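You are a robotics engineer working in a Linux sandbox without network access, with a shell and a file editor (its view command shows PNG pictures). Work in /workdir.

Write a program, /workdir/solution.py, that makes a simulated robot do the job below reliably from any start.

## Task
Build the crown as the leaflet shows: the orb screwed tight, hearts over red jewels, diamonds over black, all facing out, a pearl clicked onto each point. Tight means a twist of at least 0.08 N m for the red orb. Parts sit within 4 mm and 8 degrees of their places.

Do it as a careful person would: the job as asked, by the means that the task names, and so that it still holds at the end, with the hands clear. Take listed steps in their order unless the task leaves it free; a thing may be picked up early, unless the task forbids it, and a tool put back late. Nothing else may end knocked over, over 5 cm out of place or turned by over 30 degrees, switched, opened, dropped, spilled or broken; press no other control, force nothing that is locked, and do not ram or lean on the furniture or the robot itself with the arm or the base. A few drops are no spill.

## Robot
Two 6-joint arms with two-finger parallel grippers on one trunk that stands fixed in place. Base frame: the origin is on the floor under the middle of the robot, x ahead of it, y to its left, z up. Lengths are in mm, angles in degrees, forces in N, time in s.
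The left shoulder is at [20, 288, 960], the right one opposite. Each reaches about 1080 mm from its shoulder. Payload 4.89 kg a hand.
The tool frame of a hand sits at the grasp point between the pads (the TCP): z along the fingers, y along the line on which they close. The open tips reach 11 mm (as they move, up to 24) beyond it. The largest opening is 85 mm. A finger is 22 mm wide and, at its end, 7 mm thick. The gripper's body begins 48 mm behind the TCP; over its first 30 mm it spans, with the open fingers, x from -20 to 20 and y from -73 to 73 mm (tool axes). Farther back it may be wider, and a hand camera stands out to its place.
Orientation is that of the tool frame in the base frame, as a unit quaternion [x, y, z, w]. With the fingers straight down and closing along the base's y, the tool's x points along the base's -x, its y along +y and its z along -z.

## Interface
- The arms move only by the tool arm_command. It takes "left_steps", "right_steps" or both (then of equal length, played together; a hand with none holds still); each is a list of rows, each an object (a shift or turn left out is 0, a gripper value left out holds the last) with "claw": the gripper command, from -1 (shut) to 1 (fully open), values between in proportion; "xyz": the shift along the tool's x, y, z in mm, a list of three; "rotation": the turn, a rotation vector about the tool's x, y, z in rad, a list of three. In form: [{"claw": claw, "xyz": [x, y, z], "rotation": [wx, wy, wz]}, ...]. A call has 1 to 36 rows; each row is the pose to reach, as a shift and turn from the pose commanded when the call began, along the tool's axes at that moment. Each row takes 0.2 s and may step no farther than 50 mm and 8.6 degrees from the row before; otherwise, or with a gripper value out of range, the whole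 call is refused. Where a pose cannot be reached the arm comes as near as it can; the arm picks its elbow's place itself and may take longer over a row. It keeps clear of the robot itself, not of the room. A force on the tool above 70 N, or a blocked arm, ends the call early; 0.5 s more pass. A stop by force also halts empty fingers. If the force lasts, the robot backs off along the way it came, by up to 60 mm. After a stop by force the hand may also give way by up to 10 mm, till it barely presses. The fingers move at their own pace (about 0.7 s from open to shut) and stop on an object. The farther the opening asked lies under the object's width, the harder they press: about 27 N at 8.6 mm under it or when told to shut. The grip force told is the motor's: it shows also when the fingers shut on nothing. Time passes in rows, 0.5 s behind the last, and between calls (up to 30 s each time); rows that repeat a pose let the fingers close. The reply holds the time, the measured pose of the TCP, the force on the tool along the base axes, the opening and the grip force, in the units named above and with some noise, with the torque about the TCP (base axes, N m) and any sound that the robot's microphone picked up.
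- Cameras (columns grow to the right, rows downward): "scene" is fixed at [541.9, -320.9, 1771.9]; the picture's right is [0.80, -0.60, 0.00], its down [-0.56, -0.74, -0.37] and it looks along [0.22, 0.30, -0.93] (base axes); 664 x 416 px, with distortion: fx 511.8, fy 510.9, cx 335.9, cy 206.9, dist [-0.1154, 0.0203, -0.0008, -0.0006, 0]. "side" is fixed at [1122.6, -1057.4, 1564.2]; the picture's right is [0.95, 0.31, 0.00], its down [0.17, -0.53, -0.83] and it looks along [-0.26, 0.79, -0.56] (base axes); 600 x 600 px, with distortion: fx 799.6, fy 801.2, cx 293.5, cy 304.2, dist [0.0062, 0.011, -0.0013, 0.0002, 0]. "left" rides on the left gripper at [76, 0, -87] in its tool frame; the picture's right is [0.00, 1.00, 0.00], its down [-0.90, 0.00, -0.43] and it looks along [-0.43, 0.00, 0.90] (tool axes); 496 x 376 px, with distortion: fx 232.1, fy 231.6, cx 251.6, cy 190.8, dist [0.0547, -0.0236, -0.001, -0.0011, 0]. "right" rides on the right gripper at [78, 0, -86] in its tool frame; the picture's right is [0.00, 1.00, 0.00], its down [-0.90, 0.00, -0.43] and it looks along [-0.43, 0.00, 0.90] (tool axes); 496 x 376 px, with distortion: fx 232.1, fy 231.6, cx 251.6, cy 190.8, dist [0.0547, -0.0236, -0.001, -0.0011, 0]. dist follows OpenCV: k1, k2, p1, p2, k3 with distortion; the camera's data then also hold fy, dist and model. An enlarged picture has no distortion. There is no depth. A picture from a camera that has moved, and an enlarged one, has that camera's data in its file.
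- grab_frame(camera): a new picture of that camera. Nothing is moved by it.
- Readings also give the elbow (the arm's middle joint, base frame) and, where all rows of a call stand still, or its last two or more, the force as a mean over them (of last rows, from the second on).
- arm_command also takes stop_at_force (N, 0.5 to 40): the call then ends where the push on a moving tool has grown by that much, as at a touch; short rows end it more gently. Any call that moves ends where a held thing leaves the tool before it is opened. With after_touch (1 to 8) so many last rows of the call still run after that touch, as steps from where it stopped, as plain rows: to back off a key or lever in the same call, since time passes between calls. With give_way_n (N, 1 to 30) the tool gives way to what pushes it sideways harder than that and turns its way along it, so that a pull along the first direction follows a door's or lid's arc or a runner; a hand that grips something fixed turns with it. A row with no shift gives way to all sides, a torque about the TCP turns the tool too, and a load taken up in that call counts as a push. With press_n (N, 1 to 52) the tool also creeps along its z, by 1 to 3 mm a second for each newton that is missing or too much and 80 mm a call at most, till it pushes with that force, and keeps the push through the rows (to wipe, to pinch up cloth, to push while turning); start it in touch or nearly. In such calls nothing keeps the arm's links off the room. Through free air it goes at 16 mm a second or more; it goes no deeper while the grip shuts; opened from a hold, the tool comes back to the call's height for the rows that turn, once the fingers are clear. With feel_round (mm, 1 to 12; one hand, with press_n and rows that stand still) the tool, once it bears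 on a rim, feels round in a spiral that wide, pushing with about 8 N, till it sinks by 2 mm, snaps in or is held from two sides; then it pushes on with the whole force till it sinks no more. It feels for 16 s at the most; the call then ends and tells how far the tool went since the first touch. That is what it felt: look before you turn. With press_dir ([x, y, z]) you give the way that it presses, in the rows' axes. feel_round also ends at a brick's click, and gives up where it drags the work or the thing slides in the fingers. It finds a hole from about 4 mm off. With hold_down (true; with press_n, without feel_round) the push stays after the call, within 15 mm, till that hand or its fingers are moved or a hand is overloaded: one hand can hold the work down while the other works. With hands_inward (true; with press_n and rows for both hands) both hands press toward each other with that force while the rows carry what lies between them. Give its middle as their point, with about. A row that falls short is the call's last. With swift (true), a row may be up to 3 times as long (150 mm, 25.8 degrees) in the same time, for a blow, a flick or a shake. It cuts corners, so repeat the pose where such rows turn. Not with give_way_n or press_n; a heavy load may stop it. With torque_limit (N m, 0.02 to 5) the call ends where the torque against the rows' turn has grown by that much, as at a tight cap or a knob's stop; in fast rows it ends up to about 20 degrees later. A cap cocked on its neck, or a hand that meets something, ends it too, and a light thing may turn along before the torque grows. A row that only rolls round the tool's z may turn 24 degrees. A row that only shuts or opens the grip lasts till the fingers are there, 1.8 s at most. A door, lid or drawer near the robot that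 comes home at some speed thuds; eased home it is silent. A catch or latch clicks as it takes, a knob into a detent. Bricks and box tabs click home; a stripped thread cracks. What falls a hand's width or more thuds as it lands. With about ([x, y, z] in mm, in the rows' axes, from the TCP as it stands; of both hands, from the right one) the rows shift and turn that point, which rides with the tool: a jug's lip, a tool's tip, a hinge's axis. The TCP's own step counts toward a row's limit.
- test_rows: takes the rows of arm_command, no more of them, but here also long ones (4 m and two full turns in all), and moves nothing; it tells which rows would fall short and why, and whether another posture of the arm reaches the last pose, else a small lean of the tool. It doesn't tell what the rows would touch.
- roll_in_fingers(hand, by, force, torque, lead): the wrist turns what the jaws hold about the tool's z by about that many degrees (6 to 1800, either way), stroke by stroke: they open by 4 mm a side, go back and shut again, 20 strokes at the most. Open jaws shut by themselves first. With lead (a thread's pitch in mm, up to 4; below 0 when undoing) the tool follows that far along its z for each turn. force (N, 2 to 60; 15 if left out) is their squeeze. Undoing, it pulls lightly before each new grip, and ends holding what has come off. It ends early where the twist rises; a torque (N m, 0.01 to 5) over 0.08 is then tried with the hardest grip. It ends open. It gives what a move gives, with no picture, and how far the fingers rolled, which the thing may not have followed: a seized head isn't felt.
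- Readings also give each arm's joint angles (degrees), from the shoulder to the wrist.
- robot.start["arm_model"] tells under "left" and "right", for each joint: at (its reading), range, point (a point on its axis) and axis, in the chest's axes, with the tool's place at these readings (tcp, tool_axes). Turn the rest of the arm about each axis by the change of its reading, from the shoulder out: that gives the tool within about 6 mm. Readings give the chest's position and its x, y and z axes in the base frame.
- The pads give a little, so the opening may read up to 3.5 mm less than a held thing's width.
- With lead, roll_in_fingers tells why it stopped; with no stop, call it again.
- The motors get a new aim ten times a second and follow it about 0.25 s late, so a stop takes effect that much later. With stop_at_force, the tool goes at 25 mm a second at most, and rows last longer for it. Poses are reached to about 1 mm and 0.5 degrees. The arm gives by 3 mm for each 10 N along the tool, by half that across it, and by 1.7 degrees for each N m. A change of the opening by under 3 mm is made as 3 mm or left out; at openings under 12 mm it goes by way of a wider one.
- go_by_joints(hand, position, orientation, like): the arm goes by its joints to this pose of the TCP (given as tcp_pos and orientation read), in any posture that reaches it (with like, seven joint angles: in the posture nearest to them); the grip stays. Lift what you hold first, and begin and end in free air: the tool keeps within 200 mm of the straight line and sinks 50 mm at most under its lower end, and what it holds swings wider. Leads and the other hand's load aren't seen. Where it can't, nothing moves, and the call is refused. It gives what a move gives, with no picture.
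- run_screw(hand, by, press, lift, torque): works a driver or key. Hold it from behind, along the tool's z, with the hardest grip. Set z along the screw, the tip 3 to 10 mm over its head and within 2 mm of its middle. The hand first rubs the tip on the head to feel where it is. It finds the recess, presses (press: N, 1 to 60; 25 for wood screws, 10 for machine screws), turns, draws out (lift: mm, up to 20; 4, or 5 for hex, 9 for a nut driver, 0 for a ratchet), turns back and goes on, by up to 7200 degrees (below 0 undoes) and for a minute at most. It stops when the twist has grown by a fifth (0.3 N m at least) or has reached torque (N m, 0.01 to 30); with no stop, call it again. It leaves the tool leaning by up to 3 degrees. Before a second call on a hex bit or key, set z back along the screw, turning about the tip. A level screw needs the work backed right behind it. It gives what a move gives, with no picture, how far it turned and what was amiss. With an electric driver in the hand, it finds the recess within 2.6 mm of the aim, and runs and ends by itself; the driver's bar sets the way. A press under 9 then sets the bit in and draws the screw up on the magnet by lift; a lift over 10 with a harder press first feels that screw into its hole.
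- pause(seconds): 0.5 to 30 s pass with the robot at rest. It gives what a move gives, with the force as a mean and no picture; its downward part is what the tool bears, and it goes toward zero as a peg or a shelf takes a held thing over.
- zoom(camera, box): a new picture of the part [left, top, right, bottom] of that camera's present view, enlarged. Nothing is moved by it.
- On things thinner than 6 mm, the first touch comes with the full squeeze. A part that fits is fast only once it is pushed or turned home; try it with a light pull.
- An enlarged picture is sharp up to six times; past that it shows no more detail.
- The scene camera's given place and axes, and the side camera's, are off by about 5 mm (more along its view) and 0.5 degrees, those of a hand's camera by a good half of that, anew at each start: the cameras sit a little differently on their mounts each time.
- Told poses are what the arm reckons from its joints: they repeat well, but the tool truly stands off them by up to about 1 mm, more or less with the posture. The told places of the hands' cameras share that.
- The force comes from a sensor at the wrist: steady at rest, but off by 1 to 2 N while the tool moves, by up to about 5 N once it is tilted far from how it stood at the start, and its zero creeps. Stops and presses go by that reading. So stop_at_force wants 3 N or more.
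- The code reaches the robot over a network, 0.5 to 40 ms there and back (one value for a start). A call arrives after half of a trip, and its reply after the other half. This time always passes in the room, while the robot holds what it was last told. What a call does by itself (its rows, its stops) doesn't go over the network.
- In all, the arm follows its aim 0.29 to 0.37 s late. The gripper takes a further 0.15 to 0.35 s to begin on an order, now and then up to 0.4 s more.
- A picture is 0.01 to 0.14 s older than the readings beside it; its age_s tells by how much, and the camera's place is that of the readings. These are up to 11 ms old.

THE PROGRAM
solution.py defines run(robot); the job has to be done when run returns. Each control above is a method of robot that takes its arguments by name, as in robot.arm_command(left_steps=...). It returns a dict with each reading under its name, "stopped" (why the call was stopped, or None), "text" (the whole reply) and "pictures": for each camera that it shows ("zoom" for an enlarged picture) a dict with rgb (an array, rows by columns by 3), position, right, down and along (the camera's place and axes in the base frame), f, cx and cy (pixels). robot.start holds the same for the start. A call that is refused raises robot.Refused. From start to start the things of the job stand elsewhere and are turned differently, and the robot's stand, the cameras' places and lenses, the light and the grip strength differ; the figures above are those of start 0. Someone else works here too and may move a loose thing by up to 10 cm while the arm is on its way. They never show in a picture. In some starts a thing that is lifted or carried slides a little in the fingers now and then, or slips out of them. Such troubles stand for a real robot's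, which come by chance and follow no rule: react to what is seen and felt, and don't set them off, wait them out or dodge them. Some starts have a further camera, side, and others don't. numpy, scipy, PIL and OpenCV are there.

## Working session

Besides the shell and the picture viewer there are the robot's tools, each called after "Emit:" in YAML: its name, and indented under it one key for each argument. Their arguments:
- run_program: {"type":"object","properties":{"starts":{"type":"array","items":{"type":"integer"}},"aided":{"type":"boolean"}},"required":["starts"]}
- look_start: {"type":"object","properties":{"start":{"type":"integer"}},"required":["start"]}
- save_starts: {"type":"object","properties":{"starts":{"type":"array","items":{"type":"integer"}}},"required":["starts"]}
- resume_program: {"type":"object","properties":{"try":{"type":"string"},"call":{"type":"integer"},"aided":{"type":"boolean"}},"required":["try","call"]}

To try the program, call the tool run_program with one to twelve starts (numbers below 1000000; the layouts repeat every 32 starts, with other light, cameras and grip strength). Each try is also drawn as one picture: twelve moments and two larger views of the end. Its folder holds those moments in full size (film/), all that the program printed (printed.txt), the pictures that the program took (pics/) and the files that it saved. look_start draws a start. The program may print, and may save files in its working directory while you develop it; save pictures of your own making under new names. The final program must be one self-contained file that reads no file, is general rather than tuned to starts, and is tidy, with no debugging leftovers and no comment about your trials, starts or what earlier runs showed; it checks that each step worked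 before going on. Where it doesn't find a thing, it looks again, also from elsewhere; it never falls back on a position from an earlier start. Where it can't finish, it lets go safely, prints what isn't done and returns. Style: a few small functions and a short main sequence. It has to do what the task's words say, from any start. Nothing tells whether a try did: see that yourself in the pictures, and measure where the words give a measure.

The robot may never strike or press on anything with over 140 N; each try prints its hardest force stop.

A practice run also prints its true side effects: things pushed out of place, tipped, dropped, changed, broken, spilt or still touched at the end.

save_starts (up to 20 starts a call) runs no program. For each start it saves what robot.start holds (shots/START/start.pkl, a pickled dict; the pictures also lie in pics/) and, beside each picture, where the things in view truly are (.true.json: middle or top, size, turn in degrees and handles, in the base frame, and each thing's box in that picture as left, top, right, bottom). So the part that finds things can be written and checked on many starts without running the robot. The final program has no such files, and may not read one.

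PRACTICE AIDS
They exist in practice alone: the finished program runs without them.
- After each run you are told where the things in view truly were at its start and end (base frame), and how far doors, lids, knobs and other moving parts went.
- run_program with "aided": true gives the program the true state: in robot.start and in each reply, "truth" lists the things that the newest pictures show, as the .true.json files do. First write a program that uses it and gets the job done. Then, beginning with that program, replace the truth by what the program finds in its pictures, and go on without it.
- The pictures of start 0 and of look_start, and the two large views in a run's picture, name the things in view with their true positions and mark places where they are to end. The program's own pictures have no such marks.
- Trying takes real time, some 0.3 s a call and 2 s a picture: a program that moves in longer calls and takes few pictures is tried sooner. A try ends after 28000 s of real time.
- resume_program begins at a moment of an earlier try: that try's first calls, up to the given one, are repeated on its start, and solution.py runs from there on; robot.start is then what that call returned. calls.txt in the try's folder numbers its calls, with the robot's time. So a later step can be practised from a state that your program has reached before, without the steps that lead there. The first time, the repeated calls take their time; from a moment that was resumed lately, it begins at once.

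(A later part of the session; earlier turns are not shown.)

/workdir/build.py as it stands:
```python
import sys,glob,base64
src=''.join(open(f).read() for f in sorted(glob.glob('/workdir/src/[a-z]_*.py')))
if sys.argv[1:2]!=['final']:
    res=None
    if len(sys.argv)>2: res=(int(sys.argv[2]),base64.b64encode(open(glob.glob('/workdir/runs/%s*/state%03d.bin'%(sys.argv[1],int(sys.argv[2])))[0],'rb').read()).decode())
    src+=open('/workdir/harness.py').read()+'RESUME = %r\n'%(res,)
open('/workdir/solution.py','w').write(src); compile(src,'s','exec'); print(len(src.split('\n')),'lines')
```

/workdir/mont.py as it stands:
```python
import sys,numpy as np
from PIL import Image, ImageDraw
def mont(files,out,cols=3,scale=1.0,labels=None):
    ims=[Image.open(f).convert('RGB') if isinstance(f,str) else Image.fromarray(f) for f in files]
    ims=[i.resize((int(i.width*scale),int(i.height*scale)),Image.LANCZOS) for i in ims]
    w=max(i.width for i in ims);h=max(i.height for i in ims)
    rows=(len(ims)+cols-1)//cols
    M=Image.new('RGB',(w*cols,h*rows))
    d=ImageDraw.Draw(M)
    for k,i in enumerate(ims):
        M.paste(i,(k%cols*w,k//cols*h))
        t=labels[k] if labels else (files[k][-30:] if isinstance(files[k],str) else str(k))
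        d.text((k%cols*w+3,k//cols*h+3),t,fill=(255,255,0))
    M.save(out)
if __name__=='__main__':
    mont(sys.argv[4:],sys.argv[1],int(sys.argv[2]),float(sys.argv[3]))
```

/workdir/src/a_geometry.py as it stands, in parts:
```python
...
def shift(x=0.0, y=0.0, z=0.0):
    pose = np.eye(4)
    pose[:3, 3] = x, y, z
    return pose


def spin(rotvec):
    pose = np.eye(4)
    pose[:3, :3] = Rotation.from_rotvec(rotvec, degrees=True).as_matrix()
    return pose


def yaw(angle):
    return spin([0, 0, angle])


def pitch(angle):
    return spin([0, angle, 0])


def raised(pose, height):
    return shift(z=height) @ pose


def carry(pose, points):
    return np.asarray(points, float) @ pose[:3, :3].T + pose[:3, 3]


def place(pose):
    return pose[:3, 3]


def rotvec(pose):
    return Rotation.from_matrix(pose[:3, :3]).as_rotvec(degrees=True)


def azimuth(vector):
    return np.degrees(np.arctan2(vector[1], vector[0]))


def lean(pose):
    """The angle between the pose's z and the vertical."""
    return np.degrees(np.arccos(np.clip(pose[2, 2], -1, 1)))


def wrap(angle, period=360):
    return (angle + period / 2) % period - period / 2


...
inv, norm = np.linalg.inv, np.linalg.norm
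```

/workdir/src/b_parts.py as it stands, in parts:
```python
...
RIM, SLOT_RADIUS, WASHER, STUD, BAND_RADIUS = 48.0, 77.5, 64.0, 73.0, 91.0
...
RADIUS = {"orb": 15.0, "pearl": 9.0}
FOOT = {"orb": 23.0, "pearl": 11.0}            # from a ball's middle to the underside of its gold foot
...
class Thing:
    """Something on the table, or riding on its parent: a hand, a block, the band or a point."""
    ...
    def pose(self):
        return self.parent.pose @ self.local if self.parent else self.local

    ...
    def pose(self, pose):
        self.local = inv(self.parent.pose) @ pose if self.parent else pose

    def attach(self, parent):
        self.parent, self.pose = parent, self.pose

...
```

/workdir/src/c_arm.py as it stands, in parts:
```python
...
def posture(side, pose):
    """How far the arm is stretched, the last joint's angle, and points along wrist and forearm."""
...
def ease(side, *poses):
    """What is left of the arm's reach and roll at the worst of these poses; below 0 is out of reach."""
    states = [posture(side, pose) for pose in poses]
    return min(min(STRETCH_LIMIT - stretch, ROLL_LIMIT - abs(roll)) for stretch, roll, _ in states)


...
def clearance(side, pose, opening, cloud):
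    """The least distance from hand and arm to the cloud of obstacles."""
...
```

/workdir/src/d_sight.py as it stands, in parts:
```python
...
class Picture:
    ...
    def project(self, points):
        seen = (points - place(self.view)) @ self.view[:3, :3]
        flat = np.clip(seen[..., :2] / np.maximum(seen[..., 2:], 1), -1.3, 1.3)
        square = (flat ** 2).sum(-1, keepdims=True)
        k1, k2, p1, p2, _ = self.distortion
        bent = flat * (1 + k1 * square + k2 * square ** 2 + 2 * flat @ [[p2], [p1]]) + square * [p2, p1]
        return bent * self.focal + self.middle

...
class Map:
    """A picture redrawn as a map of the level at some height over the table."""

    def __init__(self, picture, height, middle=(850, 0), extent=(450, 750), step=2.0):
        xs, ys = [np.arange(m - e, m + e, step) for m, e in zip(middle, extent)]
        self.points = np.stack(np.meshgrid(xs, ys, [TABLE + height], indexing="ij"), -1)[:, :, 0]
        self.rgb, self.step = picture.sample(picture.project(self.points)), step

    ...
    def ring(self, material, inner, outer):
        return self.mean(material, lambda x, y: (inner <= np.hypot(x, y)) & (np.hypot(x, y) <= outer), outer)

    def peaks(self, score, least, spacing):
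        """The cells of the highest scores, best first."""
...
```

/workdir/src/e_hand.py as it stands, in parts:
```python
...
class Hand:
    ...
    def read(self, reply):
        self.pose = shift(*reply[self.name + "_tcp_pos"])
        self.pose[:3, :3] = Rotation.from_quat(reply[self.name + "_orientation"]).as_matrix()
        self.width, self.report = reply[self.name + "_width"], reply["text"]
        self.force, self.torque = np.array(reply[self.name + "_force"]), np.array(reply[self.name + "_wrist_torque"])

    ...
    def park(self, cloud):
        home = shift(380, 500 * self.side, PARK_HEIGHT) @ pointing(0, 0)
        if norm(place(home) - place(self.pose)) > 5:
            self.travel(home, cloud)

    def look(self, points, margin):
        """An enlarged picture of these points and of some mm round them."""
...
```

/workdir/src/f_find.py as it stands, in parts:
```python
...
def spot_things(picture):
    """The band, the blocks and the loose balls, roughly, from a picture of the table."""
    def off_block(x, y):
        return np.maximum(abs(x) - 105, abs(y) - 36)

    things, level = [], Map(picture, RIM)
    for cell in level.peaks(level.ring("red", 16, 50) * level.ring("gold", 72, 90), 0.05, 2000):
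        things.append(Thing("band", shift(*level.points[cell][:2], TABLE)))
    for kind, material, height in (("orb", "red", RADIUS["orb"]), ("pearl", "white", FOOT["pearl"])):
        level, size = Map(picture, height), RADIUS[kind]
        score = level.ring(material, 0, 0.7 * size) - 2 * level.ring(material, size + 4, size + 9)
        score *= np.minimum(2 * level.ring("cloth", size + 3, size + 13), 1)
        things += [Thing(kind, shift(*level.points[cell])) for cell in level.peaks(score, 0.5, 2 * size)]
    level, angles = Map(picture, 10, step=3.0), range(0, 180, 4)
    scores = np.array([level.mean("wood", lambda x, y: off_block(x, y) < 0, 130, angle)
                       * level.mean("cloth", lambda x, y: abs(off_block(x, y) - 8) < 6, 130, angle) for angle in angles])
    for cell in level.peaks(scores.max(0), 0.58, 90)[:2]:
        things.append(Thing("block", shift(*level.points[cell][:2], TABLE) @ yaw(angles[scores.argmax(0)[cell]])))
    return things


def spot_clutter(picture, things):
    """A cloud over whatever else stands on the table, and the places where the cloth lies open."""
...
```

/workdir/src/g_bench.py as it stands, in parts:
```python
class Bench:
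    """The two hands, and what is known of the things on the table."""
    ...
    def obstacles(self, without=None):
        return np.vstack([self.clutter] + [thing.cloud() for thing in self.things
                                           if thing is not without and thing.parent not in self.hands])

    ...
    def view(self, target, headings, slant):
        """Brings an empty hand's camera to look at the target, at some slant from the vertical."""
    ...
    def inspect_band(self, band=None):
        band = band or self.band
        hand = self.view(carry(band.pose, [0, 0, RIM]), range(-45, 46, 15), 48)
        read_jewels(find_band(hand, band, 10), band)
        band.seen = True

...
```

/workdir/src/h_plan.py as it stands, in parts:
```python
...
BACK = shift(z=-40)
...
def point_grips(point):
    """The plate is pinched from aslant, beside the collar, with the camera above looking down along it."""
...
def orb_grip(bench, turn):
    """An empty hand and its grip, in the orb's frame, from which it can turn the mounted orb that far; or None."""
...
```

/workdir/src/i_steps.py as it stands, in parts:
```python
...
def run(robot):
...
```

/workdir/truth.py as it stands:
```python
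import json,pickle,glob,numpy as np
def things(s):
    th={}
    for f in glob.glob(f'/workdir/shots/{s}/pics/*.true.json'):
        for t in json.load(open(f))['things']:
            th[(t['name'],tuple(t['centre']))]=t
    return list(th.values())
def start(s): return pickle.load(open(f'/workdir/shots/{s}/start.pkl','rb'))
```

```bash
cd /workdir && wc -l src/*.py harness.py && cat > t6.py <<'E'
from dev import *
import truth as T
ims=[];lab=[]
for s in range(32):
    S=T.start(s); pic=Picture(S['pictures']['scene']); F=spot_things(pic); th=T.things(s)
    for t in F:
        if t.kind in RADIUS and min(norm(np.array(o['centre'])-place(t.pose)) for o in th if t.kind in o['name'])>28:
            u,v=pic.project(place(t.pose)[None])[0]
            ims.append(cv2.resize(np.clip(cv2.getRectSubPix(pic.rgb,(40,40),(u,v))*1.4,0,255).astype(np.uint8),None,fx=2,fy=2)); lab.append('%d %s'%(s,t.kind[0]))
    miss=[(o['name'],o['centre']) for o in th if o['name'] in('pearl','red orb') and min([norm(np.array(o['centre'])-place(t.pose)) for t in F if t.kind in o['name']],default=99)>28]
    if miss: print(s,miss)
print(len(ims))
if ims: mont(ims,'v/a.png',18,1,lab)
E
python3 t6.py
```

```text
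   77 src/a_geometry.py
  107 src/b_parts.py
   95 src/c_arm.py
  151 src/d_sight.py
   88 src/e_hand.py
  135 src/f_find.py
  113 src/g_bench.py
  102 src/h_plan.py
  212 src/i_steps.py
  100 harness.py
 1180 total
5 [('pearl', [372.0, 47.0, 750.0])]
7 [('red orb', [664.0, 206.0, 754.0])]
25 [('pearl', [636.0, -389.0, 750.0])]
29 [('pearl', [645.0, 224.0, 750.0])]
72
```

View /workdir/v/a.png

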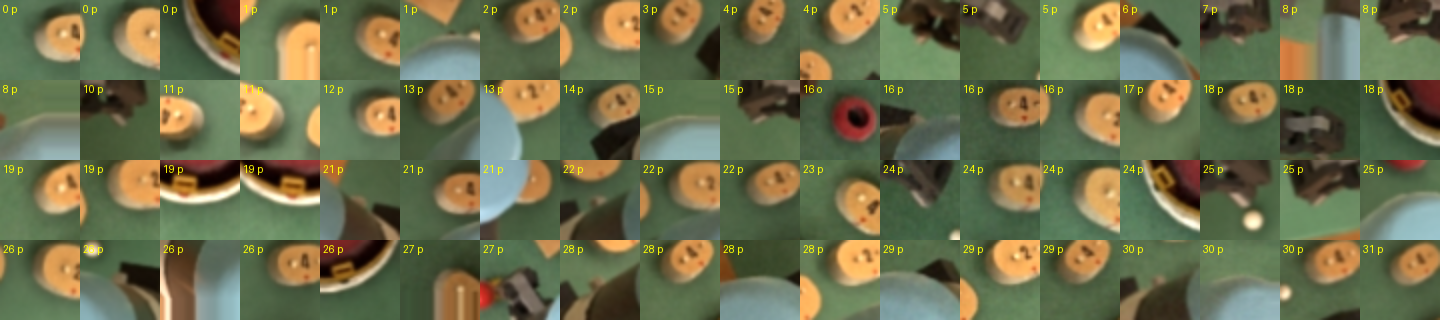

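```bash
cd /workdir && python3 - <<'E'
s=open('src/d_sight.py').read()
s=s.replace("middle=(850, 0), extent=(450, 750)","middle=(770, 0), extent=(500, 750)")
open('src/d_sight.py','w').write(s)
E
cat > t7.py <<'E'
from dev import *
import truth as T
rows=[];P=[]
for s in range(32):
    S=T.start(s); pic=Picture(S['pictures']['scene']); th=T.things(s)
    P+=[o['centre'][:2] for o in th if o['name'] in('pearl','red orb')]
    for kind,mat,h in(('pearl','white',11),('orb','red',15)):
        L=Map(pic,h); size=RADIUS[kind]
        a,b,c=L.ring(mat,0,.7*size),L.ring(mat,size+4,size+9),L.ring('cloth',size+3,size+10)
        g=L.rgb[...,0 if kind=='orb' else 2]; dog=cv2.GaussianBlur(g,(0,0),1.5)/(cv2.GaussianBlur(g,(0,0),7)+1)
        for cell in L.peaks((a-2*b)*np.minimum(2*c,1),.4,2*size):
            ok=min(norm(np.array(o['centre'])-L.points[cell]) for o in th if kind in o['name'])<26
            rows.append((kind=='orb',ok,s,a[cell],b[cell],c[cell],dog[cell]))
R=np.array(rows,float); P=np.array(P); print(P.min(0),P.max(0)); print(P[np.argsort(P[:,0])[:12]].tolist())
for k in(0,1):
    t=R[(R[:,0]==k)&(R[:,1]==1)]; f=R[(R[:,0]==k)&(R[:,1]==0)]
    sc=lambda r:(r[:,3]-2*r[:,4])*r[:,5]
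    print('true',np.percentile(t[:,3:],[0,2,10,50],axis=0)); print(t[np.argsort(sc(t))[:6],2:],np.sort(sc(t))[:6]); print('false');print(f[np.argsort(-sc(f))[:6],2:],np.sort(sc(f))[::-1][:6], f[:,6].max())
E
python3 t7.py
```

```text
[ 372. -501.] [1073.  445.]
[[372.0, 47.0], [468.0, -22.0], [527.0, -100.0], [546.0, 127.0], [547.0, -215.0], [556.0, 216.0], [558.0, -94.0], [603.0, 122.0], [610.0, -179.0], [622.0, -77.0], [622.0, 212.0], [627.0, -136.0]]
true [[ 0.73 -0.    0.44  1.29]
 [ 0.96 -0.    0.64  1.84]
 [ 1.   -0.    0.85  1.98]
 [ 1.    0.    0.95  2.15]]
[[10.    0.73  0.06  0.44  1.85]
 [25.    0.95  0.11  0.59  1.76]
 [ 1.    0.96  0.18  0.78  1.29]
 [ 7.    1.    0.    0.56  2.4 ]
 [ 8.    0.99 -0.    0.6   2.26]
 [ 9.    0.97  0.03  0.65  2.14]] [0.27 0.43 0.46 0.56 0.59 0.59]
false
[[16.    0.71  0.    0.75  1.19]
 [22.    0.79  0.    0.66  1.46]
 [28.    0.77  0.11  0.92  1.2 ]
 [30.    0.95  0.05  0.57  1.32]
 [ 5.    0.72  0.    0.67  1.24]
 [ 8.    0.87  0.05  0.56  1.45]] [0.53 0.52 0.5  0.48 0.48 0.44] 2.051947593688965
true [[ 0.84 -0.    0.49  1.33]
 [ 0.88 -0.    0.5   1.37]
 [ 0.92  0.    0.52  1.46]
 [ 0.95  0.    0.64  1.6 ]]
[[23.    0.92  0.    0.49  1.71]
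 [ 4.    0.92  0.    0.5   1.39]
 [22.    0.94  0.    0.5   1.51]
 [31.    0.84 -0.    0.58  1.56]
 [30.    0.92  0.    0.53  1.54]
 [28.    0.95  0.    0.52  1.33]] [0.46 0.46 0.47 0.49 0.49 0.49]
false
[[16.    0.89  0.1   0.38  1.23]
 [20.    0.93  0.14  0.35  1.67]] [0.26 0.23] 1.6667156219482422
```

```bash
cd /workdir && python3 - <<'E'
s=open('src/f_find.py').read()
a=s.index('    for kind, material, height in (("orb"'); b=s.index('    level, angles =')
s=s[:a]+'''    for kind, material, height, shine in (("orb", "red", RADIUS["orb"], 0), ("pearl", "white", FOOT["pearl"], 1.6)):
        level, size = Map(picture, height), RADIUS[kind]
        score = level.ring(material, 0, 0.7 * size) - 2 * level.ring(material, size + 4, size + 9)
        score *= level.ring("cloth", size + 3, size + 10)
        score *= cv2.GaussianBlur(level.rgb[..., 2], (0, 0), 1.5) > shine * cv2.GaussianBlur(level.rgb[..., 2], (0, 0), 7)
        things += [Thing(kind, shift(*level.points[cell])) for cell in level.peaks(score, 0.35, 2 * size)]
'''+s[b:]
open('src/f_find.py','w').write(s)
E
python3 t6.py; python3 build.py
```

```text
1 [('pearl', [727.0, -349.0, 750.0])]
7 [('red orb', [664.0, 206.0, 754.0])]
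10 [('pearl', [842.0, 383.0, 750.0])]
25 [('pearl', [636.0, -389.0, 750.0])]
29 [('pearl', [645.0, 224.0, 750.0])]
2
1183 lines
```

Emit:
run_program:
  starts: [3]
  aided: true

```text
start 3: the program crashed; ended at 16 s after 8 calls; force stops 0; side effects: none; picture: runs/013_start3/film.png
truly, at the start (base frame, mm): crown band middle [734.0, 4.0, 776.0], turned 162.0 degrees; tall heart point middle [729.0, 201.0, 799.0], turned -86.0 degrees; short diamond point middle [708.0, -166.0, 788.0], turned -97.0 degrees; tall heart point middle [869.0, 210.0, 799.0], turned -86.0 degrees; short diamond point middle [799.0, 206.0, 788.0], turned -86.0 degrees; tall heart point middle [847.0, -184.0, 799.0], turned -97.0 degrees; short diamond point middle [777.0, -175.0, 788.0], turned -97.0 degrees; pearl middle [848.0, 336.0, 750.0], turned 122.0 degrees; pearl middle [812.0, -364.0, 750.0], turned 85.0 degrees; pearl middle [650.0, 233.0, 750.0], turned -12.0 degrees; pearl middle [899.0, 44.0, 750.0], turned -33.0 degrees; pearl middle [751.0, 384.0, 750.0], turned 17.0 degrees; pearl middle [665.0, -331.0, 750.0], turned 151.0 degrees; red orb middle [951.0, -294.0, 754.0], turned 20.0 degrees; slotted block middle [777.0, -175.0, 753.0], turned -97.0 degrees; rib section middle [688.0, -521.0, 754.0], turned -82.0 degrees
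truly, at the end (base frame, mm): crown band middle [734.0, 4.0, 776.0], turned 162.0 degrees; tall heart point middle [729.0, 201.0, 799.0], turned -86.0 degrees; short diamond point middle [708.0, -166.0, 788.0], turned -97.0 degrees; tall heart point middle [869.0, 210.0, 799.0], turned -86.0 degrees; short diamond point middle [799.0, 206.0, 788.0], turned -86.0 degrees; tall heart point middle [847.0, -184.0, 799.0], turned -97.0 degrees; short diamond point middle [777.0, -175.0, 788.0], turned -97.0 degrees; pearl middle [848.0, 336.0, 750.0], turned 122.0 degrees; pearl middle [812.0, -364.0, 750.0], turned 85.0 degrees; pearl middle [650.0, 233.0, 750.0], turned -12.0 degrees; pearl middle [899.0, 44.0, 750.0], turned -33.0 degrees; pearl middle [751.0, 384.0, 750.0], turned 17.0 degrees; pearl middle [665.0, -331.0, 750.0], turned 151.0 degrees; red orb middle [951.0, -294.0, 754.0], turned 20.0 degrees; slotted block middle [799.0, 206.0, 753.0], turned -86.0 degrees; slotted block middle [777.0, -175.0, 753.0], turned -97.0 degrees
[3 8]     fit001_calibrate_pads q 0.87 d [-0.1 -1.1  2.1] [-0.1 -0.1  0.1]  0.4s
[4 8]     fit002_calibrate_pads q 0.86 d [ 1.2 -0.3 -2.9] [-0.  -0.   0.1]  0.4s
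[4 8] == survey; left: o s h h h d d d p p p p p p
[8 16]     fit003_find_band_band q 0.46 d [  7.1 -12.5  -3.8] [ 0.1 -0.  -0.2] err [ 3.2 -2.5 -3.3] dyaw 47.8 lean 0.1/0 1.4s
[8 16]     fit004_find_band_band q 0.66 d [ 0.  -0.  -0.1] [-0.  -0.  -0.5] err [ 3.2 -2.5 -3.4] dyaw -59.7 lean 0.2/0 0.2s
Traceback (most recent call last):
  File "solution.py", line 1180, in run
    _run(robot)
    ~~~~^^^^^^^
  File "solution.py", line 1074, in run
    bench.survey()
    ~~~~~~~~~~~~^^
  File "solution.py", line 1170, in survey
    _survey(self)
    ~~~~~~~^^^^^^
  File "solution.py", line 712, in survey
    self.meet_band()
    ~~~~~~~~~~~~~~^^
  File "solution.py", line 725, in meet_band
    self.inspect_band(band)
    ~~~~~~~~~~~~~~~~~^^^^^^
  File "solution.py", line 758, in inspect_band
    read_jewels(find_band(hand, band, 10), band)
    ~~~~~~~~~~~^^^^^^^^^^^^^^^^^^^^^^^^^^^^^^^^^
  File "solution.py", line 589, in read_jewels
    jewel = slot_pose(band.pose, index) @ shift(12, 0, -14)
            ^^^^^^^^^
NameError: name 'slot_pose' is not defined
```

```bash
cd /workdir && cat >> src/b_parts.py <<'E'


def slot_pose(band, index):
    """Where a point's shoulder belongs; the even slots are over red jewels."""
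    return band @ yaw(60 * index) @ shift(SLOT_RADIUS, 0, RIM)
E
cat > mock.py <<'E'
from dev import *
import truth as T, builtins, dis, types
def undefined():
    def walk(c):
        for i in dis.get_instructions(c):
            if i.opname=='LOAD_GLOBAL' and i.argval not in globals() and not hasattr(builtins,i.argval): print('UNDEFINED',i.argval,c.co_name)
        for k in c.co_consts:
            if isinstance(k,types.CodeType): walk(k)
    walk(compile(''.join(open(f).read() for f in sorted(glob.glob('/workdir/src/[a-z]_*.py'))),'s','exec'))
import dev
def world(s,rng):
    W=[];pts=[]
    for t in T.things(s):
        c=np.array(t['centre']); n=t['name']
        if 'point' in n: pts.append(Thing('heart' if 'heart' in n else 'diamond',shift(c[0],c[1],769)@yaw(t['yaw']-90)))
        if 'crown' in n: W.append(Thing('band',shift(c[0],c[1],740)@yaw(t['yaw']+30)))
        if n=='pearl': W.append(Thing('pearl',shift(c[0],c[1],751)))
        if 'orb' in n: W.append(Thing('orb',shift(c[0],c[1],755)@yaw(t['yaw']+180)@shift(4)@pitch(82.5)))
    for p in pts:
        near=[q for q in pts if norm(place(q.pose)-place(p.pose))<80]
        if len(near)==3:
            b=Thing('block',raised(p.pose,-29)); W.append(b)
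            for q in near: q.attach(b)
    return W+pts
class Fake:
    Refused=Exception
    def __init__(s,n):
        s.start=T.start(n); s.rows=0; s.calls=0; s.pics=0; s.w={'left':85,'right':85}; s.P={}; s.snap=False; s.tz=0; s.turned=0
        for h in s.w:
            P=shift(*s.start[h+'_tcp_pos']); P[:3,:3]=Rotation.from_quat(s.start[h+'_orientation']).as_matrix(); s.P[h]=P
    def arm_command(s,**kw):
        h='left' if 'left_steps' in kw else 'right'; rows=kw[h+'_steps']; s.rows+=len(rows); s.calls+=1; P0=s.P[h]; sd=1 if h=='left' else -1; stopped=None
        for r in rows:
            P=P0@shift(*r['xyz'])@spin(np.degrees(r['rotation'])); d=inv(s.P[h])@P
            assert norm(place(d))<=50 and norm(rotvec(d))<=8.6,('step',place(d),norm(rotvec(d)))
            st,roll,_=posture(sd,P); assert st<813 and abs(roll)<174 and abs(roll-posture(sd,s.P[h])[1])<30,('reach',st,roll,place(P))
            s.P[h]=P
            if 'claw' in r:
                w=(r['claw']+1)*42.5; s.w[h]=w if w>0 else 29
            if 'torque_limit' in kw:
                s.turned+=norm(rotvec(d))
                if s.turned>1150: stopped='torque'; break
        s.tz=s.tz+.1 if len(rows)==2 else 0
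        return {h+'_tcp_pos':place(s.P[h]).copy(),h+'_orientation':Rotation.from_matrix(s.P[h][:3,:3]).as_quat(),h+'_width':s.w[h],h+'_force':[0,0,0],h+'_wrist_torque':[0,0,s.tz],'text':'heard: snap','stopped':stopped}
    def grab_frame(s,camera): s.pics+=1; return s.start
    def zoom(s,camera,box): s.pics+=1; return {'pictures':{'zoom':s.start['pictures']['left']}}
def trial(n,verbose=False):
    R=Fake(n); W=world(n,None); ev=[]; g=dev.__dict__
    pic=Picture(R.start['pictures']['scene']); F=spot_things(pic); cl,sp=spot_clutter(pic,F)
    c=[place(t.pose) for t in W if t.kind=='band'][0]; err=c-[place(t.pose) for t in F if t.kind=='band'][0]; cl=cl+err; sp=sp+err
    b=[t for t in W if t.kind=='block']; ax=b[0].pose[:3,0]+b[1].pose[:3,0]; ax/=norm(ax); lat=np.cross([0,0,1],-ax)
    cl=cl[((cl-c)@-ax>110)|((cl-c)@lat<-520)]
    def survey(self):
        self.park(); R.pics+=1
        if not self.things:
            self.things=W; self.band=[t for t in W if t.kind=='band'][0]; self.clutter=cl; self.open_places=sp
            for k in b: self.view(carry(k.pose,[0,0,30]),[wrap(azimuth(k.pose[:3,0]),180)],28)
        if not self.band.seen: self.inspect_band()
    Bench.survey=survey
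    g['fit']=lambda picture,pose,*a,**k:(pose,1); g['read_jewels']=lambda *a:None
    g['find_band']=lambda hand,band,s: hand.look(place(band.pose),90); g['find_ball']=lambda hand,b: hand.look(place(b.pose),40)
    for name in('turn_crown','rearrange','take'):
        def wrapf(f,name=name):
            def w(*a):
                if name!='take': ev.append(name[0].upper())
                else: m=a[1]; ev.append('%s%s%d'%(m.thing.kind[0],m.hand.name[0],180-lean(m.thing.pose@m.grip)))
                return f(*a)
            return w
        g[name]=wrapf(ORIG[name])
    t0=time.time(); dev.print=lambda *a: ev.append(' '.join(map(str,a)))
    run(R)
    print(n,' '.join(ev),'| sim %d pics %d cpu %d'%(R.rows*.2+R.calls*.6,R.pics,time.time()-t0),flush=True)
ORIG={k:globals()[k] for k in('turn_crown','rearrange','take')}
if __name__=='__main__':
    undefined()
    for n in sys.argv[1:]:
        try: trial(int(n))
        except AssertionError as e:
            import traceback; print(n,'ASSERT',e,[f.name for f in traceback.extract_tb(e.__traceback__)])
E
export OMP_NUM_THREADS=1; python3 mock.py 3 0 
```

```text
3 or29 hl30 hr29 hl30 dr19 dr19 dl19 pl15 pr15 pl15 pr15 pl15 pl15 Not done: [] | sim 600 pics 70 cpu 13
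0 or30 hl30 hr30 T Trouble: no heart can be brought to the crown T Trouble: no heart can be brought to the crown T Trouble: no heart can be brought to the crown T Trouble: no heart can be brought to the crown T Trouble: no heart can be brought to the crown T Trouble: no heart can be brought to the crown Not done: ['heart', 'diamond', 'diamond', 'diamond', 'pearl', 'pearl', 'pearl', 'pearl', 'pearl', 'pearl'] | sim 271 pics 26 cpu 2
```

```bash
cd /workdir && cat > t8.py <<'E'
from mock import *
import mock
def tc(bench,parts):
    for t in parts:
        cloud=bench.obstacles(t); print(t.kind,place(t.pose),azimuth(t.pose[:3,0]))
        for hand in bench.hands:
            for cost,tool in point_grips(t):
                if ease(hand.side,tool)>-30: print('  ',hand.name,round(180-lean(tool)),[np.round(posture(hand.side,p)[:2]).tolist() for p in(tool,tool@BACK,raised(tool,35))],round(clearance(hand.side,tool,18,cloud),1),round(clearance(hand.side,tool,18,bench.clutter),1))
    print([bool(orb_grip(bench,t)) for t in range(15,120,15)])
    sys.exit()
mock.ORIG['turn_crown']=tc
trial(int(sys.argv[1]))
E
python3 t8.py 0
```

```text
heart [816. 159. 769.] -140.0
   left 30 [[824.0, -31.0], [847.0, -31.0], [829.0, -31.0]] 23.6 50.0
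   left 30 [[583.0, 136.0], [570.0, 135.0], [586.0, 136.0]] 23.5 24.1
   left 40 [[557.0, 137.0], [537.0, 135.0], [558.0, 137.0]] -17.5 -17.5
   left 50 [[540.0, 140.0], [514.0, 137.0], [538.0, 140.0]] -54.8 -54.8
[True, True, True, True, True, True, True]
```

```bash
cd /workdir; ls; wc -l src/*; cat src/a_geometry.py src/b_parts.py src/c_arm.py
```

```text
build.py
dev.py
e1.py
e2.py
e3.py
e4.py
e5.py
e6.py
e7.py
harness.py
kin.py
lib.py
mock.py
model.py
mont.py
pics
rect.py
runs
shots
solution.py
src
st3.py
st4.py
start0
study.py
study2.py
t2.py
t3.py
t4.py
t5.py
t6.py
t7.py
t8.py
t_survey.py
truth.py
v
   77 src/a_geometry.py
  112 src/b_parts.py
   95 src/c_arm.py
  151 src/d_sight.py
   88 src/e_hand.py
  136 src/f_find.py
  113 src/g_bench.py
  102 src/h_plan.py
  212 src/i_steps.py
 1086 total
"""Builds the costume crown: the orb, three hearts, three diamonds, six pearls.

Lengths are in mm and angles in degrees. A pose is a 4x4 matrix in the base frame.
"""
import collections
import itertools

import cv2
import numpy as np
from scipy.ndimage import gaussian_filter1d
from scipy.spatial import ConvexHull, cKDTree
from scipy.spatial.transform import Rotation

TABLE = 740.0


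class Trouble(Exception):
    """A step did not work out; the bench is looked over again before the next try."""


# ---------------------------------------------------------------- poses

def shift(x=0.0, y=0.0, z=0.0):
    pose = np.eye(4)
    pose[:3, 3] = x, y, z
    return pose


def spin(rotvec):
    pose = np.eye(4)
    pose[:3, :3] = Rotation.from_rotvec(rotvec, degrees=True).as_matrix()
    return pose


def yaw(angle):
    return spin([0, 0, angle])


def pitch(angle):
    return spin([0, angle, 0])


def raised(pose, height):
    return shift(z=height) @ pose


def carry(pose, points):
    return np.asarray(points, float) @ pose[:3, :3].T + pose[:3, 3]


def place(pose):
    return pose[:3, 3]


def rotvec(pose):
    return Rotation.from_matrix(pose[:3, :3]).as_rotvec(degrees=True)


def azimuth(vector):
    return np.degrees(np.arctan2(vector[1], vector[0]))


def lean(pose):
    """The angle between the pose's z and the vertical."""
    return np.degrees(np.arccos(np.clip(pose[2, 2], -1, 1)))


def wrap(angle, period=360):
    return (angle + period / 2) % period - period / 2


def pointing(heading, tilt):
    """Fingers down, then tilted toward heading; with tilt > 0 the camera is on the lower side."""
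    return yaw(heading) @ pitch(180 - tilt)


inv, norm = np.linalg.inv, np.linalg.norm


# ---------------------------------------------------------------- the parts, as sets of convex pieces

def box(xs, ys, zs):
    return np.array(list(itertools.product(xs, ys, zs)), float)


def lathe(*rings, count=36):
    """A body of revolution round z through the given (radius, height) rings."""
    a = np.linspace(0, 2 * np.pi, count, endpoint=False)
    return np.vstack([np.c_[r * np.cos(a), r * np.sin(a), np.full(count, z)] for r, z in rings])


def sphere(radius):
    return lathe(*[(radius * np.sin(a), radius * np.cos(a)) for a in np.linspace(0, np.pi, 31)], count=60)


def plate(*levels):
    """Slabs of a point's plate, 4 thick, between the given (half width, height) levels."""
    return [np.vstack([box([-2, 2], [-w, w], [z]) for w, z in pair]) for pair in zip(levels, levels[1:])]


def finial(top):
    return [lathe((3.2, top - 11), (5.5, top - 8), (5.5, top - 7)), lathe((2.5, top - 7), (2.5, top - 1), (1.5, top))]


RIM, SLOT_RADIUS, WASHER, STUD, BAND_RADIUS = 48.0, 77.5, 64.0, 73.0, 91.0
TAB, PIN, BLOCK_SEAT, BLOCK_PITCH = 22.0, 7.0, 29.0, 70.0
HEIGHT = {"heart": 83.0, "diamond": 61.0}      # from a point's shoulder to the top of its pin
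RADIUS = {"orb": 15.0, "pearl": 9.0}
FOOT = {"orb": 23.0, "pearl": 11.0}            # from a ball's middle to the underside of its gold foot
FOOT_RADIUS = {"orb": 12.0, "pearl": 7.0}
LYING = {"orb": 82.5, "pearl": 79.0}           # how far a ball's axis leans when it lies on its side

# Origins: a point's shoulder (x out of its face), a ball's middle, and the table under the band
# (x toward a red jewel) or under a block (x the way its points face).
SHAPES = {
    "heart": plate((33, 0), (33, 7), (19, 22), (10, 45), (4, 72)) + finial(HEIGHT["heart"]),
    "diamond": plate((33, 0), (33, 7), (19, 16), (9, 38), (4, 50)) + finial(HEIGHT["diamond"]),
    "orb": [sphere(RADIUS["orb"]), lathe((12, -23), (12, -12))],
    "pearl": [sphere(RADIUS["pearl"]), lathe((7, -11), (6.5, -6))],
    "band": [lathe((91, 0), (91, 16), (87.5, 18), (87.5, RIM)), lathe((60, RIM - 12), (13, WASHER), (3, STUD))],
    "block": [box([-105, 105], [-36, 36], [0, 7])]
             + [box([x - 8, x + 8], [-30, 30], [7, 27]) for x in (-BLOCK_PITCH, 0, BLOCK_PITCH)],
}


def band_top():
    """The faces of the band that look up: the rim, the slots' housings and the washer."""
    rim = [np.vstack([carry(yaw(a), [[84.5, 0, RIM], [88, 0, RIM]]) for a in (start, start + 6)])
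           for start in range(0, 360, 6)]
    housings = [carry(yaw(a), box([71, 85], [-11.9, 11.9], [RIM])) for a in range(0, 360, 60)]
    return rim + housings + [lathe((13, WASHER))]


# What the cameras look for: pieces with their materials.
MODELS = {
    "heart": [(piece, "gold") for piece in SHAPES["heart"]],
    "diamond": [(piece, "gold") for piece in SHAPES["diamond"]],
    "orb": list(zip(SHAPES["orb"], ("red", "gold"))),
    "pearl": list(zip(SHAPES["pearl"], ("white", "gold"))),
    "band": [(piece, "gold") for piece in band_top()],
    "block": [(piece, "wood") for piece in SHAPES["block"]],
    "pads": [(box([11], [43.9 * side, 49.0 * side], [-28.2, 5.9]), "pad") for side in (1, -1)],
}


def top_surface(pieces, step):
    """Points on the upper side of a shape, on a grid of the given step."""
    cloud = []
    for piece in pieces:
        faces = ConvexHull(piece).equations
        low, high = piece.min(0), piece.max(0)
        grid = box(*[np.linspace(low[i], high[i], int((high[i] - low[i]) / step) + 2) for i in (0, 1)], [0])
        upper = faces[faces[:, 2] > 1e-6]
        grid[:, 2] = (-(grid @ upper[:, :3].T + upper[:, 3]) / upper[:, 2]).min(1)
        cloud.append(grid[(grid @ faces[:, :3].T + faces[:, 3]).max(1) < 0.1])
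    return np.vstack(cloud + [piece[::max(1, len(piece) // 80)] for piece in pieces])


CLOUDS = {kind: top_surface(pieces, 6 if kind in ("band", "block") else 3) for kind, pieces in SHAPES.items()}


class Thing:
    """Something on the table, or riding on its parent: a hand, a block, the band or a point."""

    def __init__(self, kind, pose, parent=None):
        self.kind, self.parent, self.pose = kind, parent, pose
        self.seen = False  # by a hand's camera, where it is now

    @property
    def pose(self):
        return self.parent.pose @ self.local if self.parent else self.local

    @pose.setter
    def pose(self, pose):
        self.local = inv(self.parent.pose) @ pose if self.parent else pose

    def attach(self, parent):
        self.parent, self.pose = parent, self.pose

    def rides_on(self, other):
        return self is other or (self.parent is not None and self.parent.rides_on(other))

    def cloud(self):
        return carry(self.pose, CLOUDS[self.kind])


def slot_pose(band, index):
    """Where a point's shoulder belongs; the even slots are over red jewels."""
    return band @ yaw(60 * index) @ shift(SLOT_RADIUS, 0, RIM)


# ---------------------------------------------------------------- reach and clearance

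UPPER_ARM, FOREARM, WRIST_SIDE, WRIST_LINK, HAND_LENGTH = 425.0, 392.0, 134.0, 100.0, 242.0
STRETCH_LIMIT, ROLL_LIMIT, PARK_HEIGHT = 809.0, 168.0, 1100.0


def shoulder(side):
    return np.array([60.0, 420.0 * side, 960.0])


def posture(side, pose):
    """How far the arm is stretched, the last joint's angle, and points along wrist and forearm."""
    wrist = place(pose) - HAND_LENGTH * pose[:3, 2] - shoulder(side)
    heading = np.arctan2(wrist[1], wrist[0]) + side * np.arcsin(min(1, WRIST_SIDE / norm(wrist[:2])))
    across = np.array([-np.sin(heading), np.cos(heading), 0])
    link = np.cross(pose[:3, 2], across)
    knuckle = wrist - WRIST_LINK * link / norm(link)
    end = knuckle + side * WRIST_SIDE * across
    stretch = norm(end)
    along = (stretch ** 2 + UPPER_ARM ** 2 - FOREARM ** 2) / (2 * stretch)
    elbow = (along * end + np.sqrt(max(0, UPPER_ARM ** 2 - along ** 2)) * np.cross(end, across)) / stretch
    links = np.vstack([wrist, np.linspace(knuckle, end, 3), np.linspace(end, elbow, 7)[1:4]])
    return stretch, np.degrees(np.arctan2(-across @ pose[:3, 0], across @ pose[:3, 1])), links + shoulder(side)


def ease(side, *poses):
    """What is left of the arm's reach and roll at the worst of these poses; below 0 is out of reach."""
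    states = [posture(side, pose) for pose in poses]
    return min(min(STRETCH_LIMIT - stretch, ROLL_LIMIT - abs(roll)) for stretch, roll, _ in states)


def fingertip(opening):
    """How far the fingertips stand beyond the TCP; the fingers swing on links 57.5 long."""
    return np.sqrt(57.5 ** 2 - (opening / 2 - 5.7) ** 2) - 33


def hand_boxes(opening):
    """Low and high corners of boxes round the hand's +y half, in the tool frame."""
    half, tip = opening / 2, fingertip(opening)
    return np.array([
        [[-11, half, tip - 38], [11, half + 7.5, tip]],
        [[-8, half, tip - 38], [8, half + 13, tip - 6]],
        [[-14, 0, -32], [14, half + 38, tip - 38]],
        [[-17, 0, -52], [17, 52 + opening / 3, -32]],
        [[-20, 0, -92], [20, 64 + opening / 9, -52]],
        [[-38, 0, -250], [38, 38, -92]],
        [[-56, 0, -125], [-30, 20, -76]],
        [[38, 0, -120], [98, 17, -77]]])


def clearance(side, pose, opening, cloud):
    """The least distance from hand and arm to the cloud of obstacles."""
    near = carry(inv(pose), cloud[norm(cloud - carry(pose, [0, 0, -90]), axis=1) < 180])
    near[:, 1] = abs(near[:, 1])
    gap = 50.0
    for low, high in hand_boxes(opening):
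        outside = np.maximum(low - near, near - high)
        gap = (norm(np.maximum(outside, 0), axis=1) + np.minimum(outside[:, [0, 2]].max(1), 0)
               * (outside[:, 1] < 0)).min(initial=gap)
    links = posture(side, pose)[2]
    tall = cloud[cloud[:, 2] > links[:, 2].min() - 110]
    return min([gap] + [norm(tall - link, axis=1).min(initial=200) - 60 for link in links])


def headroom(pose, opening):
    """The height of the hand's lowest corner over the table."""
    corners = np.vstack([box(*zip(low * [1, 0, 1] - high * [0, 1, 0], high)) for low, high in hand_boxes(opening)])
    return carry(pose, corners)[:, 2].min() - TABLE


def attitude(pose):
    """The tool's tilt from straight down, as a rotation vector, and its heading."""
    axis = np.cross([0, 0, -1], pose[:3, 2])
    tilt = axis * (180 - lean(pose)) / max(norm(axis), 1e-9)
    return tilt, azimuth(-(spin(-tilt) @ pose)[:3, 0])


def between(side, start, goal, step=45.0):
    """Rows from start to goal that set off and arrive gently, rolling the way that the wrist can."""
    (tilt, heading), (goal_tilt, goal_heading) = attitude(start), attitude(goal)
    roll = posture(side, goal)[1] - posture(side, start)[1]
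    turn, way = roll + wrap(goal_heading - heading - roll), place(goal) - place(start)
    count = int(1.6 * max(norm(way) / step, (abs(turn) + norm(goal_tilt - tilt)) / 8.4)) + 1
    return [shift(*(place(start) + part * way)) @ spin(tilt + part * (goal_tilt - tilt)) @ pointing(heading + part * turn, 0)
            for part in (1 - np.cos(np.linspace(0, np.pi, count + 1)[1:])) / 2]


def within_reach(side, pose):
    """The pose, drawn toward the shoulder as far as the arm needs."""
    inward = (shoulder(side) - place(pose)) * [1, 1, 0]
    while posture(side, pose)[0] > STRETCH_LIMIT:
        pose = shift(*(3 * inward / norm(inward))) @ pose
    return pose
```

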